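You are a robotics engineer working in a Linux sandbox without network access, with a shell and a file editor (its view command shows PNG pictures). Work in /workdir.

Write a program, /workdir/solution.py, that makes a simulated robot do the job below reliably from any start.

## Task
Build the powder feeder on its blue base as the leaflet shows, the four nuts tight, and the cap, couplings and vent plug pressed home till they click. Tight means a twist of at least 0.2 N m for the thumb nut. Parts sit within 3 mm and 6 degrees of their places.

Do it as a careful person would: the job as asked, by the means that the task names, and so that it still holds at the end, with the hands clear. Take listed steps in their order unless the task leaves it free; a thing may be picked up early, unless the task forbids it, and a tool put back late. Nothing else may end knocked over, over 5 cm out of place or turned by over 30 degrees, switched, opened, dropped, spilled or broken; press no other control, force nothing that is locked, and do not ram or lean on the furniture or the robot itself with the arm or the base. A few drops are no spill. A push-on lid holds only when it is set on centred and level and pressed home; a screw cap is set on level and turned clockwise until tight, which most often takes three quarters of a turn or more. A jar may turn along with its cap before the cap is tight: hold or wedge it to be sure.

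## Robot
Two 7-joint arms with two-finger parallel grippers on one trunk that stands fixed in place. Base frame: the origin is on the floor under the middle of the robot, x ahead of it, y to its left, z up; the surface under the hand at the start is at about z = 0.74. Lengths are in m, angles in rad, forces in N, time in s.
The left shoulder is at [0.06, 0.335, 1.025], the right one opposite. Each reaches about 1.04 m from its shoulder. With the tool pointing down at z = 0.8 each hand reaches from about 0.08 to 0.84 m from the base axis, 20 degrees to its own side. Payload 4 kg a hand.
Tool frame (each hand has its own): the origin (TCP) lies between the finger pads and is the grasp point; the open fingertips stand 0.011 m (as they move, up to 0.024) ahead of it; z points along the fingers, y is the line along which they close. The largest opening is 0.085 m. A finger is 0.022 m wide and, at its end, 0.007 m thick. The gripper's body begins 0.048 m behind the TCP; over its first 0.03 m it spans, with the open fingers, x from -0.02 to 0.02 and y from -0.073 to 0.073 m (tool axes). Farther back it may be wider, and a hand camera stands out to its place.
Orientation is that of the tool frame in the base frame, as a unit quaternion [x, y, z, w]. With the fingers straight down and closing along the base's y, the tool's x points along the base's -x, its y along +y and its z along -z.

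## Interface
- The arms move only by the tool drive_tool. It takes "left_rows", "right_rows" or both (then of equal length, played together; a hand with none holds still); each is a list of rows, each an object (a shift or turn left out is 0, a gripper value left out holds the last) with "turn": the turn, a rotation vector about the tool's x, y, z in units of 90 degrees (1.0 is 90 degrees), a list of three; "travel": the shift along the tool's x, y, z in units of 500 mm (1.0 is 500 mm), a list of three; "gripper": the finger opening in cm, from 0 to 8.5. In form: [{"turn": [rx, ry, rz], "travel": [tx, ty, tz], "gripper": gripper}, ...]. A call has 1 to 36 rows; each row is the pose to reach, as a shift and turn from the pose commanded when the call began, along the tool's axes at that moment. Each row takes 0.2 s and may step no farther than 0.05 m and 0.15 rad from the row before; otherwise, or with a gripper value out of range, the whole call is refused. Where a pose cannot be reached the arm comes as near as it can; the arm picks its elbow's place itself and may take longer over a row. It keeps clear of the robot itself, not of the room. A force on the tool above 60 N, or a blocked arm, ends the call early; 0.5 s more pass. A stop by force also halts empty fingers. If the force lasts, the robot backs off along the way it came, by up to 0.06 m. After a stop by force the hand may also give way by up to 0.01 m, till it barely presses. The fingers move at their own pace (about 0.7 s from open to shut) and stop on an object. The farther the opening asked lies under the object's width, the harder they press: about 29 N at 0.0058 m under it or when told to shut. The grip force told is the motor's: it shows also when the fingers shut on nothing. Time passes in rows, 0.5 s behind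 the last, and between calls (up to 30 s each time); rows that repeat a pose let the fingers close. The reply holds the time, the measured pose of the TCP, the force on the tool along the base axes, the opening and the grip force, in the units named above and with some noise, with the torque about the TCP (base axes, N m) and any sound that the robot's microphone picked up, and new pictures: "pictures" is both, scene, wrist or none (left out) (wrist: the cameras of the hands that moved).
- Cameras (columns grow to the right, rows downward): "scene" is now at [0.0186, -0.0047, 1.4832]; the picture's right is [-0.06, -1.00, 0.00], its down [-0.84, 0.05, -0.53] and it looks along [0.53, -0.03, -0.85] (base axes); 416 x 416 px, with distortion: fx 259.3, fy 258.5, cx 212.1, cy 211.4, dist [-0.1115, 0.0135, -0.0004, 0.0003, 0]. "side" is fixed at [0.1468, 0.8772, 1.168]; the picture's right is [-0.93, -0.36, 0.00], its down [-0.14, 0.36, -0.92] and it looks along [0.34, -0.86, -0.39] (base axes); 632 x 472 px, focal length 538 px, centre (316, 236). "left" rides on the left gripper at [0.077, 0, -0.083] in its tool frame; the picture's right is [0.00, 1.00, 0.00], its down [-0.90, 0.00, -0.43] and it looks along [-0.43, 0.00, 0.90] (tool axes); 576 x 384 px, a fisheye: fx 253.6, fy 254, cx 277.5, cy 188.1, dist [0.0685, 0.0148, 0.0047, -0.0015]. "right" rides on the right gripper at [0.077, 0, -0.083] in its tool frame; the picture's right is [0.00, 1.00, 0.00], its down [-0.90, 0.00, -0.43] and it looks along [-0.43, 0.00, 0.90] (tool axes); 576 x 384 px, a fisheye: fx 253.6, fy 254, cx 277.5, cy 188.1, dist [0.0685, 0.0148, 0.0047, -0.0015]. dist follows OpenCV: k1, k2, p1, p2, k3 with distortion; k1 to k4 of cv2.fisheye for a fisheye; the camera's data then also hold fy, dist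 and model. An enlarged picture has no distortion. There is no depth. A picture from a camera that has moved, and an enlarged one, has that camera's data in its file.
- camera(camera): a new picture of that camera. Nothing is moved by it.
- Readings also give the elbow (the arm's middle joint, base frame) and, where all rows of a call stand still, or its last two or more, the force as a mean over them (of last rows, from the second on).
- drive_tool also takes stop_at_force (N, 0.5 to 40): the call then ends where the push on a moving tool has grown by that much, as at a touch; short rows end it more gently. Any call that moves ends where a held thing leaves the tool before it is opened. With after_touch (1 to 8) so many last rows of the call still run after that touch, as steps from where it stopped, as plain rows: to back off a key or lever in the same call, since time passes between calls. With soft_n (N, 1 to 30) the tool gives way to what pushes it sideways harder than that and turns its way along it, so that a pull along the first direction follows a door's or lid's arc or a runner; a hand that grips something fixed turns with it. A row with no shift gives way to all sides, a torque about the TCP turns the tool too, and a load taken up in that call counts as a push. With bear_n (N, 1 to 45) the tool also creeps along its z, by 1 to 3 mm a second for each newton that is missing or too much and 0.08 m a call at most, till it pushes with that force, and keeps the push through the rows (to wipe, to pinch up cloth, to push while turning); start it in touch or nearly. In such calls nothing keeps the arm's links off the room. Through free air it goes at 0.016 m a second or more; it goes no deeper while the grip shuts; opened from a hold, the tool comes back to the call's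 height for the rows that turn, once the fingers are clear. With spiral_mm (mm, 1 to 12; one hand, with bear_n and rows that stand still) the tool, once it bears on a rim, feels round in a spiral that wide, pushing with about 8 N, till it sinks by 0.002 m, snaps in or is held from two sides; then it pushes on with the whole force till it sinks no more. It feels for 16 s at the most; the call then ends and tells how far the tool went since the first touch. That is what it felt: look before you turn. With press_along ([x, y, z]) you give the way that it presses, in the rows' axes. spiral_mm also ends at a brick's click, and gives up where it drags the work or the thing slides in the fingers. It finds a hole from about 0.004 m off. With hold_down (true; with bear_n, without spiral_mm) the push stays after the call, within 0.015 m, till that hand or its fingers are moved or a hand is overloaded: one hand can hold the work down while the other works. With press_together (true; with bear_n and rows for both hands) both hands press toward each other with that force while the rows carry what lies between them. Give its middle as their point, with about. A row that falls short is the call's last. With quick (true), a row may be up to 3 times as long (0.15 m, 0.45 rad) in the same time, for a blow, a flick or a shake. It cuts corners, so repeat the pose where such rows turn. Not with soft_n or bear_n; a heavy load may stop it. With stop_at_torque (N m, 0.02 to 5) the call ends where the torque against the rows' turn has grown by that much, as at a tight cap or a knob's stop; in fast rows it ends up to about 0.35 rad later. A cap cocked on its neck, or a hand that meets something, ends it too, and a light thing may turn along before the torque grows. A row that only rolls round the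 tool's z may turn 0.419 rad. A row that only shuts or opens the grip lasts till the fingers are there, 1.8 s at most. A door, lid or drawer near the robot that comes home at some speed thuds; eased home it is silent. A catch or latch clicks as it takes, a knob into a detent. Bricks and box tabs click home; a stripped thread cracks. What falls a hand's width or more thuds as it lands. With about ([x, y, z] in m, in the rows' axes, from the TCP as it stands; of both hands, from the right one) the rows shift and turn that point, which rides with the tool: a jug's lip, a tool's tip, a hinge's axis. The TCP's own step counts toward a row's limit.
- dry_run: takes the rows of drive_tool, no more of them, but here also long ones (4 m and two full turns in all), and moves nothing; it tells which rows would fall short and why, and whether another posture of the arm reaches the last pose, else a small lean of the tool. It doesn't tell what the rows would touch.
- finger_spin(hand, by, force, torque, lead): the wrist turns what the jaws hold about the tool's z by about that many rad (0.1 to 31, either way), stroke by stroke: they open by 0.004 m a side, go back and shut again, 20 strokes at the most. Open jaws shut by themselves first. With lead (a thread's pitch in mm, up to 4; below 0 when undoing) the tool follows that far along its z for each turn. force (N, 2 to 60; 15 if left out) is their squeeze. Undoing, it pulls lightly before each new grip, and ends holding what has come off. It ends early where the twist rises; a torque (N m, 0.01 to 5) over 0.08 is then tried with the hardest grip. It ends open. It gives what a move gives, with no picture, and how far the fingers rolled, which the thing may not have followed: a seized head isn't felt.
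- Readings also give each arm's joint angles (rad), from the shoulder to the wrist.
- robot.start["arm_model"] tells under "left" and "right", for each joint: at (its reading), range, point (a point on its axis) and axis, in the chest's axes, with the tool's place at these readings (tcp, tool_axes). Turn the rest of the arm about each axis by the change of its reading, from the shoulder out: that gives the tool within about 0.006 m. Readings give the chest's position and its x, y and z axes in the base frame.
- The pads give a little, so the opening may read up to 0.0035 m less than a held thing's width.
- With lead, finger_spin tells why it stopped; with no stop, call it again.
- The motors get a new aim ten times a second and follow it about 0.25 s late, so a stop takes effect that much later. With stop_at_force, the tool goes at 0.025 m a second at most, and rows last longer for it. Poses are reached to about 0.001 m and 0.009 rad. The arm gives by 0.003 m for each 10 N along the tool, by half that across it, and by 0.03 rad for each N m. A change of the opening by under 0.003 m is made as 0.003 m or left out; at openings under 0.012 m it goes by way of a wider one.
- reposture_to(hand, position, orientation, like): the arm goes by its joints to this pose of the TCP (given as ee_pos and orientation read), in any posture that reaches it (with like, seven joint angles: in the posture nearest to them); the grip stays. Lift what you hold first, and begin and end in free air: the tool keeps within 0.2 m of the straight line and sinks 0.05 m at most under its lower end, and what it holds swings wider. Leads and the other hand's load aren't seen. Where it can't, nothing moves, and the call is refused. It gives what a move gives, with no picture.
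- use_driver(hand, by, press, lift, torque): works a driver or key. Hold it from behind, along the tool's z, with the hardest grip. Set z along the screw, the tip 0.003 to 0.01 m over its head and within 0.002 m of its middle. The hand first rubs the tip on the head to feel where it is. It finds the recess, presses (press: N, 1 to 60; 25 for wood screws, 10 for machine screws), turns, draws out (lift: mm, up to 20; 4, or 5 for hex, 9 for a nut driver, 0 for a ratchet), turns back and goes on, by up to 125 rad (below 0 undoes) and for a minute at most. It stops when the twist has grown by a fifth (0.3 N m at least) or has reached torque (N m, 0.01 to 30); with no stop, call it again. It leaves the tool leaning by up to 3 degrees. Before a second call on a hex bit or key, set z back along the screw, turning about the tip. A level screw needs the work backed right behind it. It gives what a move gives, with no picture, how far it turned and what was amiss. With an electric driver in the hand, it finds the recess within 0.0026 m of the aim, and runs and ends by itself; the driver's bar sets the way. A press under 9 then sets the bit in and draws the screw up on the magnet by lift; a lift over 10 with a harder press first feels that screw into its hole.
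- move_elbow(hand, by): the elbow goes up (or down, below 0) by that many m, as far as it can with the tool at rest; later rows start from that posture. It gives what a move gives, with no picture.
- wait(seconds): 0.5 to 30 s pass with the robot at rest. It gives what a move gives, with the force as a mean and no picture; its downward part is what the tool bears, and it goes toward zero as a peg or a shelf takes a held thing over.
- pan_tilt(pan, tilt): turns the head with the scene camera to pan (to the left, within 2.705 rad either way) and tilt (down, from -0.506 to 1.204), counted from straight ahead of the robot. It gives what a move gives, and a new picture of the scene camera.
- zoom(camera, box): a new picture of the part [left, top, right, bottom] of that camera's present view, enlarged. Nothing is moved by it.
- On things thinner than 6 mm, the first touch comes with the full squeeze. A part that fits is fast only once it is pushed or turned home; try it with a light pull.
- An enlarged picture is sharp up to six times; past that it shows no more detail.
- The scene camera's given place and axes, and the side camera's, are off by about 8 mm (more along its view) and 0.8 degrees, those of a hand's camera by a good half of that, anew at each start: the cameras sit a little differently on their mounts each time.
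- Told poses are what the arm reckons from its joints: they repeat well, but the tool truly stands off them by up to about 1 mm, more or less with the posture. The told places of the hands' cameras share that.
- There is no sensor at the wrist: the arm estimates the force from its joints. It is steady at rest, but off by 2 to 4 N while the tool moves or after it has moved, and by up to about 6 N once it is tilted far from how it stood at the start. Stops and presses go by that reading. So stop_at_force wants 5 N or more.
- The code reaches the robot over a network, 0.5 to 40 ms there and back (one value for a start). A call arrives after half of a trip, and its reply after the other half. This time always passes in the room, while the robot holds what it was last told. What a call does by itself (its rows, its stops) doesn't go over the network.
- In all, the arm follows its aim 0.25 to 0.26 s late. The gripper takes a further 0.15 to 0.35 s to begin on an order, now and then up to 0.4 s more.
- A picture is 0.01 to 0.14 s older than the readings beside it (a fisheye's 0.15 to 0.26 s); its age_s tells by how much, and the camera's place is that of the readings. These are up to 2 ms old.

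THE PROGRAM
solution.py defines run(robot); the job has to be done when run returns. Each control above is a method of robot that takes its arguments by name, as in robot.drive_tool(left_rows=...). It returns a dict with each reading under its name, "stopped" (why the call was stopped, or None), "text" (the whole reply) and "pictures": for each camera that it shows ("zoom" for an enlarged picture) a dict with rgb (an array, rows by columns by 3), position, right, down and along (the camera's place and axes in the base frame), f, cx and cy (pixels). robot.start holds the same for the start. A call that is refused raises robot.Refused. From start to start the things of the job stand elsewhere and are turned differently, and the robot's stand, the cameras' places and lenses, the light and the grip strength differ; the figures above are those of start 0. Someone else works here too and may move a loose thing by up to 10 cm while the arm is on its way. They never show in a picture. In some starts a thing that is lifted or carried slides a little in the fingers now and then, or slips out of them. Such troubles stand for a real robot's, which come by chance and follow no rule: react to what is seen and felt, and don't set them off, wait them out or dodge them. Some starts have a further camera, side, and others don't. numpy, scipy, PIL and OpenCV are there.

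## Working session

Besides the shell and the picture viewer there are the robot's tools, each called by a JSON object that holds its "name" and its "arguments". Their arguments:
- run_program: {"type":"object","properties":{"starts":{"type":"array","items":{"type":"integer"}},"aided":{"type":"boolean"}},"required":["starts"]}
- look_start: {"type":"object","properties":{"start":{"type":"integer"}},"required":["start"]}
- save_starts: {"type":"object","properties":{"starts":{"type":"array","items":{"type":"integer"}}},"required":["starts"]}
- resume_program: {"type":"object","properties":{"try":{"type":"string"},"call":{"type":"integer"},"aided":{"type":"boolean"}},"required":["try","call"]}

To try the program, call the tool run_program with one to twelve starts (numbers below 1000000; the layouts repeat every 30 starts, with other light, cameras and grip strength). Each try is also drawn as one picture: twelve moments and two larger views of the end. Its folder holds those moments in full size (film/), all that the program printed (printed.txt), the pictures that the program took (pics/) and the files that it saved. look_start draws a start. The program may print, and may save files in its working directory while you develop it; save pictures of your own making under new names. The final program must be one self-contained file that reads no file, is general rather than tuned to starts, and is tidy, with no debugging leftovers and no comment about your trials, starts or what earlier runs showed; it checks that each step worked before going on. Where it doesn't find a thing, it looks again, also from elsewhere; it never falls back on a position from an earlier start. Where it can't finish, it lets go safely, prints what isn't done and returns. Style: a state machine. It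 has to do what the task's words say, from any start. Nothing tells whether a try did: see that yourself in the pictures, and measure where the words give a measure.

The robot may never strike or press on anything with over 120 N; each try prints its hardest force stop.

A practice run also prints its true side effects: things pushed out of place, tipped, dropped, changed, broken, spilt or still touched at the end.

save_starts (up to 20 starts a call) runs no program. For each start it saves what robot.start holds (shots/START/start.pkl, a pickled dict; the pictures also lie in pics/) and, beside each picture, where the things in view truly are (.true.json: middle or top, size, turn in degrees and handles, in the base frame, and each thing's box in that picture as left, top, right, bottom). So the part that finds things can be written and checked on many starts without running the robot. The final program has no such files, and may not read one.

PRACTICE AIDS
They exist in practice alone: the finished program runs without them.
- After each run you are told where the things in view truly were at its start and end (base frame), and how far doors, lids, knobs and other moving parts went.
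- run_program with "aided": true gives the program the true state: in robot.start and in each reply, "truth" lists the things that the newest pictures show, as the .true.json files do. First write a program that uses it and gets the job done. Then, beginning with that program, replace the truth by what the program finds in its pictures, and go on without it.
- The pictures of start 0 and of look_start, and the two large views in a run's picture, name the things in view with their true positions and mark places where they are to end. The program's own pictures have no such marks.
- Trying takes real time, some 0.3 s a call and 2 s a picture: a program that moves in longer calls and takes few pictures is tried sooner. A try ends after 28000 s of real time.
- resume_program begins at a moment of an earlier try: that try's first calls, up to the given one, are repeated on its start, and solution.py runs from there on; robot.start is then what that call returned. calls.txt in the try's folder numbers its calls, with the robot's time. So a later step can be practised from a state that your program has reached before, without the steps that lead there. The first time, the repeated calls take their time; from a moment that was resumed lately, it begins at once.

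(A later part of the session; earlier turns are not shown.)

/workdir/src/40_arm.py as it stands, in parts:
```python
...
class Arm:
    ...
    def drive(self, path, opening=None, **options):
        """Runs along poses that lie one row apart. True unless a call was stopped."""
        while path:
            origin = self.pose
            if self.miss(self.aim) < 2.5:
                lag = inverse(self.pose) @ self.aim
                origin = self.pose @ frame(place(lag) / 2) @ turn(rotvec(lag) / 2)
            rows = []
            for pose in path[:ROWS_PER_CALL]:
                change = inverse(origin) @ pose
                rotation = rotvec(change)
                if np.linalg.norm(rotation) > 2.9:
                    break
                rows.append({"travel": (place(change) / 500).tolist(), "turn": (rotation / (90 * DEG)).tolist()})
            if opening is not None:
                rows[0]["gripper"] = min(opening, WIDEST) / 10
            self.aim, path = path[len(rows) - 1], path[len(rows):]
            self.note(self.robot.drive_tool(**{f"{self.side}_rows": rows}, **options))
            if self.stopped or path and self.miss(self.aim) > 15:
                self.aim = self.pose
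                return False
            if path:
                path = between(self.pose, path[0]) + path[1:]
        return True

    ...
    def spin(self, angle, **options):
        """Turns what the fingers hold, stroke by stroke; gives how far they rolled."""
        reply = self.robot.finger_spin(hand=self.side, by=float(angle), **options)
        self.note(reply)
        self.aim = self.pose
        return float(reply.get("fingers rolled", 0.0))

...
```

```bash
cd /workdir; grep -n "def hit" -A28 src/10_geometry.py | head -80; grep -n "def hidden" -A22 src/10_geometry.py; grep -n "def skin" -B2 -A16 src/10_geometry.py; awk '{print $1,$2,$4}' runs/027_start123/calls.txt | sed -n '95,200p' | sed 's/drive_tool/d/;s/finger_spin/SPIN/;s/zoom/z/;s/wait/w/' | tr '\n' ';'
```

```text
155:    def hit(self, eye, rays):
156-        """How many ray lengths from the eye each ray first meets the solid."""
157-        eye, rays = apply(self.back, eye), rays @ self.back[:3, :3].T
158-        first = np.full(len(rays), np.inf)
159-        flat = rays[:, 0] ** 2 + rays[:, 1] ** 2
160-        mixed = rays[:, :2] @ eye[:2]
161-        off = eye[:2] @ eye[:2]
162-        with np.errstate(all="ignore"):
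163-            for (r0, z0), (r1, z1) in self.faces:
164-                if z0 == z1:
165-                    t = (z0 - eye[2]) / rays[:, 2]
166-                    square = off + 2 * t * mixed + t * t * flat
167-                    inside = (square >= min(r0, r1) ** 2) & (square <= max(r0, r1) ** 2)
168-                    first = np.where(inside & (t > 0) & (t < first), t, first)
169-                    continue
170-                slope = (r1 - r0) / (z1 - z0)
171-                r, growth = r0 + slope * (eye[2] - z0), slope * rays[:, 2]
172-                a, b = flat - growth ** 2, mixed - r * growth
173-                root = np.sqrt(b * b - a * (off - r * r))
174-                for t in ((-b - root) / a, (-b + root) / a):
175-                    z = eye[2] + t * rays[:, 2]
176-                    inside = (z >= min(z0, z1)) & (z <= max(z0, z1))
177-                    first = np.where(inside & (t > 0) & (t < first), t, first)
178-        return first
179-
180-    def distance(self, points):
181-        """Distance of points from the solid, below 0 inside it."""
182-        p = apply(self.back, points)
183-        q = np.stack([np.hypot(p[:, 0], p[:, 1]), p[:, 2]], 1)
--
228:    def hit(self, eye, rays):
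229-        with np.errstate(all="ignore"):
230-            a = (self.low + self.rounding - eye) / rays
231-            b = (self.high - self.rounding - eye) / rays
232-        enter, leave = np.minimum(a, b).max(1), np.maximum(a, b).min(1)
233-        return np.where((enter < leave) & (enter > 0), enter, np.inf)
234-
235-    def distance(self, points):
236-        out = np.maximum(self.low - points, points - self.high)
237-        return np.linalg.norm(np.maximum(out, 0), axis=1) + np.minimum(out.max(1), 0)
238-
239-
240-class Model:
241-    """A rigid thing: solids, and the circles (x, y, z, r) and rectangles on their tops."""
242-
243-    def __init__(self, solids, circles=(), slots=()):
244-        self.solids, self.circles, self.slots = solids, circles, slots
245-        self.corners = np.vstack([p for s in solids for side in (-1, 1)
246-                                  for p, _ in s.edges(side * np.full(3, 1e4), 2.0)])
247-        self.low, self.high = self.corners.min(0), self.corners.max(0)
248-        self.middle = (self.low + self.high) / 2
249-        self.radius = np.linalg.norm(self.corners - self.middle, axis=1).max()
250-
251-    @functools.cached_property
252-    def skin(self):
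253-        """Points all over the surface, and the paint at each."""
254-        step = np.clip(self.radius / 10, 2.5, 6)
255-        patches = [solid.surface(step) for solid in self.solids]
256-        paints = np.repeat([solid.paint for solid in self.solids], [len(patch) for patch in patches])
--
270:    def hit(self, eye, rays):
271-        first = np.full(len(rays), np.inf)
272-        for solid in self.solids:
273-            if not solid.clear:
274-                first = np.minimum(first, solid.hit(eye, rays))
275-        return first
276-
277-    def distance(self, points):
278-        return np.min([solid.distance(points) for solid in self.solids], axis=0)
279-
280-
281-def hidden(eye, points, things):
282-    """Which points the things, (model, pose) pairs, hide from the eye."""
283-    rays = points - eye
284-    length = np.linalg.norm(rays, axis=1)
285-    covered = np.zeros(len(points), bool)
286-    for model, pose in things:
287-        to_middle = apply(pose, model.middle) - eye
288-        along = rays @ to_middle / length
289-        near = ~covered & (to_middle @ to_middle - along ** 2 < model.radius ** 2)
281:def hidden(eye, points, things):
282-    """Which points the things, (model, pose) pairs, hide from the eye."""
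283-    rays = points - eye
284-    length = np.linalg.norm(rays, axis=1)
285-    covered = np.zeros(len(points), bool)
286-    for model, pose in things:
287-        to_middle = apply(pose, model.middle) - eye
288-        along = rays @ to_middle / length
289-        near = ~covered & (to_middle @ to_middle - along ** 2 < model.radius ** 2)
290-        if near.any():
291-            back = inverse(pose)
292-            first = model.hit(apply(back, eye), rays[near] @ back[:3, :3].T)
293-            covered[near] = (1 - first) * length[near] > 0.25
294-    return covered
250-
251-    @functools.cached_property
252:    def skin(self):
253-        """Points all over the surface, and the paint at each."""
254-        step = np.clip(self.radius / 10, 2.5, 6)
255-        patches = [solid.surface(step) for solid in self.solids]
256-        paints = np.repeat([solid.paint for solid in self.solids], [len(patch) for patch in patches])
257-        return np.vstack(patches), paints
258-
259-    def edges(self, eye, step):
260-        """Points on the edges, their directions and the number of the edge of each."""
261-        found = [edge for solid in self.solids for edge in solid.edges(eye, step)]
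262-        found += [circle(np.array(c[:3], float), c[3], step) for c in self.circles]
263-        for x, y, z, width, length in self.slots:
264-            corners = np.array([x, y, z]) + np.array(
265-                [[-1, -1, 0], [1, -1, 0], [1, 1, 0], [-1, 1, 0]]) * [width / 2, length / 2, 0]
266-            found += [segment(a, b, step) for a, b in zip(corners, np.roll(corners, -1, 0))]
267-        numbers = np.concatenate([np.full(len(p), k) for k, (p, _) in enumerate(found)])
268-        return np.vstack([p for p, _ in found]), np.vstack([t for _, t in found]), numbers
95 95.7 w;96 95.7 z;97 96.9 d;98 97.9 w;99 97.9 z;100 99.4 d;101 100.4 w;102 100.4 z;103 103.0 d;104 104.0 w;105 104.1 z;106 104.1 z;107 104.1 z;108 104.1 z;109 136.0 d;110 137.6 d;111 138.6 w;112 138.6 z;113 138.6 z;114 138.7 z;115 138.7 z;116 142.8 d;117 143.8 w;118 143.8 z;119 143.8 z;120 143.8 z;121 143.9 z;122 149.9 d;123 154.1 d;124 154.8 d;125 159.9 reposture_to;126 160.7 d;127 161.7 w;128 161.7 z;129 161.7 z;130 161.7 z;131 161.8 z;132 167.4 d;133 168.1 d;134 175.0 reposture_to;135 175.7 d;136 176.7 w;137 176.7 z;138 176.8 z;139 176.8 z;140 176.8 z;141 181.0 d;142 182.0 w;143 182.0 z;144 182.0 z;145 182.0 z;146 182.1 z;147 185.1 d;148 186.6 d;149 187.3 d;150 194.3 reposture_to;151 195.0 d;152 196.1 w;153 196.1 z;154 196.1 z;155 196.1 z;156 196.1 z;157 202.0 d;158 203.0 w;159 203.1 z;160 203.1 z;161 203.1 z;162 203.1 z;163 218.9 d;164 222.0 d;165 223.1 w;166 223.1 z;167 224.8 d;168 225.8 w;169 225.8 z;170 227.3 d;171 228.6 d;172 230.4 d;173 231.4 w;174 231.4 z;175 232.6 d;176 236.1 d;177 237.0 d;178 239.9 reposture_to;179 240.8 d;180 241.8 w;181 241.8 z;182 241.9 z;183 244.3 d;184 245.3 w;185 245.3 z;186 245.6 z;187 245.6 z;188 247.0 d;189 247.9 d;190 248.6 d;191 251.9 d;192 253.0 d;193 254.1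 d;194 255.1 w;195 255.2 z;196 260.1 d;197 261.1 w;198 261.1 z;199 261.2 z;200 263.2 d;
```

```bash
cd /workdir && wc -l src/*
```

```text
   294 src/10_geometry.py
   131 src/20_models.py
    91 src/25_parts.py
   333 src/30_vision.py
   541 src/35_search.py
   254 src/40_arm.py
   378 src/50_planner.py
   677 src/60_job.py
  2699 total
```

```bash
cd /workdir && cat src/60_job.py | sed -n 1,420p
```

```text
# ---------------------------------------------------------------------------
# The job
# ---------------------------------------------------------------------------


@dataclass(frozen=True)
class Step:
    """A part, what takes it, its place there, how far it sinks in, and how it is finished.

    A step that only gets its part ready ends when one more hop would put the part in its place.
    """

    part: str
    receiver: str
    spot: tuple
    entry: float
    finish: Finish = Finish.SET
    only_ready: bool = False


INLET = (0, 30, 13)


def nut_step(corner, finish=Finish.SCREW):
    return Step("nut", "cover", (*CORNERS[corner], 10), 15, finish)


# The first nut is only run down, since alone it would lever the cover up; further rounds tighten all four.
# The vent plug is stood up while the feeder is still low, since that brings the forearm down near it.
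STEPS = (
    Step("glide ring", "base", (0, 0, 35), 38),
    Step("disc", "base", (0, 0, 45), 28),
    Step("cap", "base", (0, 0, 64.4), 8.6, Finish.CLICK),
    Step("chamber ring", "base", (0, 0, 30), 22),
    Step("cover", "base", (0, 0, 82), 25),
    nut_step(0, Finish.RUN_DOWN),
    *[nut_step(corner) for corner in (1, 2, 3, 0, 2, 3, 1, 0, 2, 3)],
    Step("black shoe", "cover", (36, -4, -31), 41),
    Step("white shoe", "cover", (-36, -4, -31), 41),
    Step("yellow coupling", "cover", (17, -44, 1), 9, Finish.CLICK),
    Step("green coupling", "cover", (-17, -44, 1), 9, Finish.CLICK),
    Step("vent plug", "cover", (0, 30, 128), 9, Finish.CLICK, only_ready=True),
    Step("funnel", "cover", INLET, 19),
    Step("stirrer", "funnel", (0, 0, 6.4), 49.6),
    Step("sight tube", "funnel", (0, 0, 46), 33.4),
    Step("sieve", "sight tube", (0, 0, 46), 10),
    Step("lid", "sieve", (0, 0, 12), 8),
    Step("vent plug", "lid", (0, 0, 11), 9, Finish.CLICK),
)

SURVEY_SPOTS = ((408, -430), (408, -140), (790, -140), (790, -430), (408, 470), (408, 160), (790, 160), (790, 470))
MORE_SPOTS = tuple(itertools.product((330, 600, 830), (-570, -285, 10, 315, 620)))
SEEN, FEWEST_POINTS, PEEK = 0.36, 120, 42.0
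SEAT_TOLERANCE, LEAN_TOLERANCE, CENTRED = 2.2, 4 * DEG, 0.8
PITCH, THREAD_START, NUT_GAP, NUT_TORQUE = 1.25, 7.2, 0.9, 0.35
SETBACKS_PER_STEP, ROUNDS_PER_STEP = 12, 40


def feeder_before(kind, base):
    """The shapes that will stand on the base when the turn of a kind of part comes."""
    poses, shapes = {"base": base.pose}, []
    for step in itertools.takewhile(lambda step: step.part != kind.name, STEPS):
        if not step.only_ready:
            poses[step.part] = poses[step.receiver] @ frame(step.spot)
            shapes.append((KINDS[step.part].model, poses[step.part]))
    return shapes


class State(enum.Enum):
    SURVEY = enum.auto()
    CHOOSE = enum.auto()
    LOOK_AHEAD = enum.auto()
    SEARCH = enum.auto()
    INSPECT = enum.auto()
    PICK = enum.auto()
    ALIGN = enum.auto()
    INSERT = enum.auto()
    PRESS = enum.auto()
    CENTRE = enum.auto()
    SCREW = enum.auto()
    RELEASE = enum.auto()
    VERIFY = enum.auto()
    RECOVER = enum.auto()
    PUT_AWAY = enum.auto()
    FINISH = enum.auto()
    DONE = enum.auto()


class Job:
    """The state machine. Each state is a method that returns the next state."""

    def __init__(self, robot):
        self.robot, self.world = robot, World()
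        self.arms = [Arm(robot, side) for side in ("left", "right")]
        self.steps = list(STEPS)
        self.arm = self.hop = None
        self.views, self.shunned, self.unchecked = [], [], list(self.world.things)
        self.setbacks = self.rounds = self.searches = self.misses = 0
        self.surveyed = self.home = self.regrip = self.fell_on_seat = False

    def run(self):
        state = State.SURVEY
        while state is not State.DONE:
            try:
                state = getattr(self, state.name.lower())()
            except (Setback, self.robot.Refused) as trouble:
                print(f"Setback in {state.name.lower()}: {trouble}")
                self.setbacks += 1
                state = State.RECOVER if self.setbacks < SETBACKS_PER_STEP + 3 else State.FINISH

    # States

    def survey(self):
        """Calibrates the hand cameras and finds everything on the table."""
        seen = []
        for arm in self.arms:
            arm.reposture(arm.parked)
        for spot in SURVEY_SPOTS:
            views = self.visit(spot)
            if views:
                seen.append((self.arm, views))
                if self.arm.mount_support < 0.85:
                    self.arm.calibrate()
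        for arm in self.arms:
            own = [view for other, views in seen if other is arm for view in views]
            if not own:
                raise Setback(f"the {arm.side} hand saw nothing")
            arm.wood = wood_tint(own)
            for view in own:
                view.wood = arm.wood
                view.set_mount(arm.mount)
        stations = [Station(views) for _, views in seen]
        self.world.extent, self.world.leaflet = table_extent(stations), find_leaflet(stations)
        self.world.find_missing(stations, PLAUSIBLE)
        self.surveyed, self.setbacks = True, 0
        return State.CHOOSE

    def choose(self):
        """Plans the next hop of the first step that is not done."""
        if not self.steps:
            return State.FINISH
        step, world = self.steps[0], self.world
        kind = KINDS[step.part]
        seat = Seat(world.named(step.receiver), frame(step.spot), step.entry, step.finish)
        loose = [thing for thing in world.things if thing.kind is kind and thing.loose]
        self.home, self.rounds = False, self.rounds + 1
        if self.rounds > ROUNDS_PER_STEP:
            raise Setback(f"the {kind.name} gets no nearer to its seat")
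        if seat.receiver.lost:
            return State.SEARCH
        if self.holding():
            planner, hop = self.planner(self.hop.thing), Hop(math.inf)
            if self.hop.thing.kind is kind and not (self.regrip or step.only_ready):
                hop = planner.way(self.hop.thing.pose, seat, 2, in_hand=self.hop)
            return self.adopt(hop if hop.arm else planner.aside(self.hop), State.ALIGN)
        if world.missing() and not self.searches:
            return State.SEARCH
        if self.unchecked:
            return State.LOOK_AHEAD
        if fitted := world.fitted_at(kind, seat.pose):
            return self.adopt(self.planner(fitted).hop(seat.pose, seat), State.ALIGN)
        if not loose:
            return State.SEARCH
        hop = self.first_hop(loose, seat)
        if step.only_ready and hop.arm and hop.seat.finish is step.finish:
            return self.next_step()
        return self.adopt(hop, State.INSPECT)

    def look_ahead(self):
        """Moves those parts into the open that the growing feeder would hem in."""
        while self.unchecked and self.setbacks < 5:
            thing = self.unchecked[0]
            if thing.loose and np.linalg.norm(thing.middle - self.world.base.middle) < FEEDER_YARD:
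                now = self.planner(thing).aside()
                if self.planner(thing, feeder_before(thing.kind, self.world.base)).aside().cost > now.cost + HOP_COST:
                    return self.adopt(now, State.INSPECT)
            self.unchecked.pop(0)
        self.unchecked, self.setbacks, self.rounds = [], 0, 0
        return State.CHOOSE

    def search(self):
        """Looks for what is missing: first where it was last seen, then from ever farther places."""
        world = self.world
        hints = [thing.middle[:2] for thing in world.missing() if thing.pose is not None]
        others = sorted(MORE_SPOTS + SURVEY_SPOTS,
                        key=lambda spot: np.linalg.norm(spot - hints[0]) if hints else 0)
        least = PLAUSIBLE if self.searches else LIKELY
        self.searches += 1
        for spot in hints + others:
            if views := self.visit(spot):
                station = Station(views)
                world.review(station)
                world.find_missing([station], least, thorough=True)
            if not world.missing():
                self.searches = 0
                return State.CHOOSE
        if self.searches > 2:
            self.setbacks = SETBACKS_PER_STEP
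        raise Setback("not found: " + ", ".join(thing.kind.name for thing in world.missing()))

    def inspect(self):
        """Takes a close look at the part that is to be picked."""
        hop, arm, thing = self.hop, self.arm, self.hop.thing
        opening = min(hop.hold.width + 14, WIDEST)
        self.go(arm, self.planner().viewpoint(arm, hop.take, thing.middle, opening, thing), opening)
        self.views = self.look_at(thing, self.grip_point())
        station, known = Station(self.views[:1]), self.world.shapes(thing)
        yaws = np.arange(-45, 46, 3) * DEG if thing.kind.turns or not thing.upright else [0]
        find = station.judge(thing.kind, self.fit(thing, self.views, lattice(6, 0.75), yaws), known)
        if find.score < CERTAIN:
            higher = lattice((3, 3, 24), 1, (X, Y, thing.sight))
            higher = higher[higher[:, 2] > TABLE_Z - 2 - thing.heights[0]]
            other = best_find([station.follow(thing.kind, thing.middle, thing.heights[0], known),
                               station.settle(thing.kind, find.pose, known),
                               station.judge(thing.kind, self.fit(thing, self.views, higher, yaws), known)])
            find = other if other.score > find.score + 0.1 else find
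        if find.score < PLAUSIBLE:
            self.shunned.append((arm, arm.pose))
            self.world.doubt(thing)
            raise Setback(f"the {thing.kind.name} is not where it was")
        self.world.found(thing, find.pose)
        thing.eye = station.eye
        return State.PICK if apart(find.pose, hop.hold.start) < 35 else State.CHOOSE

    def pick(self):
        """Grips the part from above; the wall of a lying ring, from its open end."""
        hop, arm, thing = self.hop, self.arm, self.hop.thing
        model, width = thing.kind.model, hop.hold.width
        opening = self.planner(thing).opening_for(hop.take, width)
        lead_in = frame(25 * thing.pose[:3, 2] * (model is CHAMBER_RING and not thing.upright))
        depth = max(thing.heights[1] - apply(lead_in @ hop.take, gripper(width).corners)[:, 2].min(), 0)
        over = raised(lead_in, depth + HOVER)
        self.travel(arm, over @ hop.take, opening)
        if not self.confirm(thing, self.grip_point()):
            self.shunned.append((arm, hop.take))
            if self.setbacks % 3 == 2:
                self.world.doubt(thing)
            raise Setback(f"the {thing.kind.name} is not seen where it was")
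        if self.stands_on_other_end(thing):
            return State.CHOOSE
        if arm.miss(over @ hop.take) > 4:
            arm.move(over @ hop.take)
        if self.sink(lead_in @ hop.take, (depth + 3, 0)) > 2.5 or place(lead_in).any() and not arm.creep(hop.take):
            self.shunned.append((arm, hop.take))
            raise Setback(f"the fingers met something at the {thing.kind.name}")
        arm.set_opening(0)
        views = arm.look(thing.middle, model.radius + 6)
        held = inverse(views[0].tool) @ thing.pose
        held[1, 3] = hop.hold.held[1, 3]
        others = self.world.shapes(thing)
        pose = polish(model, views[0].tool @ held, views, (1, 1, 0, 0, 0, thing.yaw_play), others)
        if not max(width - 4.5, 1) < arm.opening < width + 2.5:
            self.shunned.append((arm, hop.take))
            arm.set_opening(opening)
            raise Setback(f"the fingers did not close on the {thing.kind.name}")
        thing.held, self.regrip = True, hop.hold.rough
        self.note_load(inverse(views[0].tool) @ pose)
        arm.move(raised(arm.pose, 35), step=12)
        self.check_load()
        return State.ALIGN

    def align(self):
        """Measures the part in the hand and, from two sides, the receiver; ends over the seat.

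        Where the part hides the receiver, the hand draws back to look past it.
        """
        arm, seat = self.arm, self.hop.seat
        opening = None if arm.load else min(self.hop.hold.width + 10, WIDEST)
        if seat.receiver:
            self.go(arm, self.planner().viewpoint(arm, self.hover(), seat.mouth, opening or arm.opening,
                                                  seat.receiver), opening)
            self.views = self.look_at(seat.receiver, seat.mouth)
            yaws = np.arange(-3, 3.1, 1) * DEG if seat.receiver.kind.turns else [0]
            pose = self.fit(seat.receiver, self.views, lattice(6, 0.75), yaws)
            if support(seat.receiver.kind.model, pose, self.views, self.world.shapes(seat.receiver)) < SEEN:
                self.shunned.append((arm, arm.pose))
                self.miss_receiver(seat.receiver)
                raise Setback(f"the {seat.receiver.kind.name} is not where it was")
            self.world.found(seat.receiver, pose)
        (self.travel if seat.receiver else self.go)(arm, self.hover(), opening)
        if arm.load and self.measure_load() > 5:
            return State.CHOOSE
        if seat.receiver and not self.confirm(seat.receiver, seat.mouth):
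            self.travel(arm, frame(-PEEK * unit(arm.pose[:3, 0] * [1, 1, 0])) @ raised(self.hover(), 5))
            if not self.confirm(seat.receiver, seat.mouth):
                self.shunned.append((arm, self.hop.put))
                raise Setback(f"the {seat.receiver.kind.name} is not seen well")
            self.travel(arm, self.hover())
        if arm.load:
            return State.INSERT
        return State.PRESS if seat.finish is Finish.CLICK else State.SCREW

    def insert(self):
        """Lowers the part into its seat, feeling for the hole if it does not go in."""
        arm, seat = self.arm, self.hop.seat
        enough = {Finish.PARK: 3.0, Finish.SET: 3.6, Finish.CLICK: seat.entry - 1.3}.get(seat.finish, THREAD_START + 2)
        end = {Finish.PARK: -1.5, Finish.SET: -1.0, Finish.CLICK: 0.0}.get(seat.finish, THREAD_START - 1)
        arm.clicked = False
        left = self.sink(self.hop.put, (seat.entry + 7, seat.entry + 4, seat.entry + 1.5, end))
        if left > enough:
            self.measure_load()
            left = self.sink(self.hop.put, (end,))
        if enough < left < seat.entry + 2 and seat.receiver:
            arm.press(12, spiral_mm=3)
            self.check_load()
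            left = arm.pose[2, 3] - self.hop.put[2, 3]
        if left > (enough if seat.receiver else HOVER):
            self.shunned.append((arm, self.hop.put))
            self.regrip |= self.setbacks % 3 == 2
            raise Setback(f"the {self.hop.thing.kind.name} stays {left:.0f} mm above its seat")
        if seat.finish in (Finish.SCREW, Finish.RUN_DOWN):
            self.let_go(raised(seat.pose, THREAD_START))
            self.hop.thing.thread_left = THREAD_START
            return State.SCREW
        return State.PRESS if seat.finish is Finish.CLICK else State.RELEASE

    def press(self):
        """Presses the part home: in the grip, or with the shut fingertips if that did not do."""
        arm, thing = self.arm, self.hop.thing
        if not arm.load:
            arm.set_opening(0)
            tip = apply(arm.pose, (np.clip(-40 * arm.pose[2, 0], -8, 8), 0, fingertip(0)))
            top = apply(thing.pose, Z * thing.kind.model.high[2])
            self.sink(frame(top - tip) @ arm.pose, (HOVER, 0))
        for force in (22, 32) if arm.load else (28, 40):
            if not arm.clicked:
                arm.press(force)
                self.check_load()
        self.home = arm.clicked or not arm.load
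        return State.CENTRE if arm.load and self.hop.seat.receiver.kind.model is LID else State.RELEASE

    def centre(self):
        """Draws the lid back over the cover's inlet, since a press drags the loose hopper to one side."""
        arm, cover, lid = self.arm, self.world.cover, self.hop.seat.receiver
        for last in (False, False, False, True):
            views = arm.look(cover.middle, COVER.radius + 10), arm.look(lid.middle, LID.radius + 10)
            cover_pose, lid_pose = map(self.locate, (cover, lid), views)
            if cover_pose is None or lid_pose is None:
                break
            self.world.found(lid, lid_pose)
            off = (place(lid_pose) - apply(cover_pose, INLET)) * [1, 1, 0]
            if last or np.linalg.norm(off) < CENTRED:
                break
            arm.creep(frame(-off * min(1, 3 / np.linalg.norm(off))) @ arm.pose)
            self.check_load()
        return State.RELEASE

    def screw(self):
        """Turns a nut down its stud, and on till it is tight unless it is only to be run down.

        The count of turns tells how far the nut has to go, as long as the pictures bear it out.
        """
        arm, nut, run_down = self.arm, self.hop.thing, self.hop.seat.finish is Finish.RUN_DOWN
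        tight = False
        for _ in range(9):
            height = self.measure_nut()
            if abs(height - nut.thread_left) > 2.3:
                nut.thread_left = height
            if nut.thread_left < (NUT_GAP + 0.2 if run_down and not tight else SEAT_TOLERANCE if tight else -math.inf):
                return State.RELEASE
            tip = Z * (3.5 + fingertip(2 * NUT.high[0]))
            self.sink(frame(place(nut.pose) + tip, straightened(arm.pose)[:3, :3]), (0,))
            if tight:
                rolled = -abs(arm.spin(-4, lead=-PITCH, force=30, torque=NUT_TORQUE + 0.2))
                arm.set_opening(40)
            else:
                wanted = (nut.thread_left - NUT_GAP) / PITCH * 2 * math.pi if run_down else 20
                rolled = arm.spin(min(wanted, 20), lead=PITCH, force=15, torque=NUT_TORQUE)
            nut.thread_left = max(nut.thread_left - rolled / (2 * math.pi) * PITCH, 0.0)
            nut.fitted, tight = True, not tight and "torque asked" in (arm.stopped or "")
        raise Setback("a nut does not come tight")

    def release(self):
        arm, thing, finish = self.arm, self.hop.thing, self.hop.seat.finish
        if arm.load:
            self.let_go(self.hop.seat.pose)
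        depth = thing.heights[1] - apply(arm.pose, gripper(arm.opening).corners)[:, 2].min()
        arm.move(raised(arm.pose, max(depth, 0) + HOVER + 4), step=12)
        if finish in (Finish.SCREW, Finish.RUN_DOWN):
            return self.next_step()
        return State.CHOOSE if finish is Finish.PARK else State.VERIFY

    def verify(self):
        """Checks that the part sits in its place, from a second place if need be."""
        arm, thing, seat = self.arm, self.hop.thing, self.hop.seat
        model, others = thing.kind.model, self.world.shapes(thing)
        views, grid = [], Z * np.arange(-1.8, seat.entry + 2, 0.6)[:, None]
        for second in (False, True):
            if second:
                self.travel(arm, self.planner().viewpoint(arm, arm.pose, thing.middle, arm.opening, thing))
                grid = (grid[:, None] + lattice(4.5, 0.9)).reshape(-1, 3)
            views += arm.look(thing.middle, model.radius + 8)
            pose = refit(model, seat.pose, views, grid, (0.4, 0.4, 1, 0.02, 0.02, thing.yaw_play), others)
            seen, height = support(model, pose, views, others) > SEEN, pose[2, 3] - seat.pose[2, 3]
            seated = seen and abs(height) < SEAT_TOLERANCE and angle_between(pose[:3, 2], Z) < LEAN_TOLERANCE
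            if seated:
                break
        thing.pose, thing.lost = seat.pose if seated else pose, not seen
        thing.fitted = seated or seen and seat.finish is Finish.CLICK and height < seat.entry - 1.3
        if not seated:
            raise Setback(f"the {thing.kind.name} does not sit in its place")
        if not self.home and seat.finish is Finish.CLICK:
            raise Setback(f"the {thing.kind.name} has not clicked")
        return self.next_step()

    def recover(self):
        """Lifts the hand clear, then tries again or gives up."""
        if self.arm:
            at_seat = self.hop and self.hop.arm is self.arm and self.near_seat()
            depth = self.hover()[2, 3] - self.arm.pose[2, 3] if at_seat else 0
            self.arm.move(raised(self.arm.pose, max(depth, 30)), step=12)
            self.check_load()
        if self.fell_on_seat:
            self.fell_on_seat, self.home = False, self.arm.clicked
            return State.VERIFY
        if self.setbacks >= SETBACKS_PER_STEP:
            return State.PUT_AWAY if self.holding() else State.FINISH
        return State.CHOOSE if self.surveyed else State.SURVEY
```

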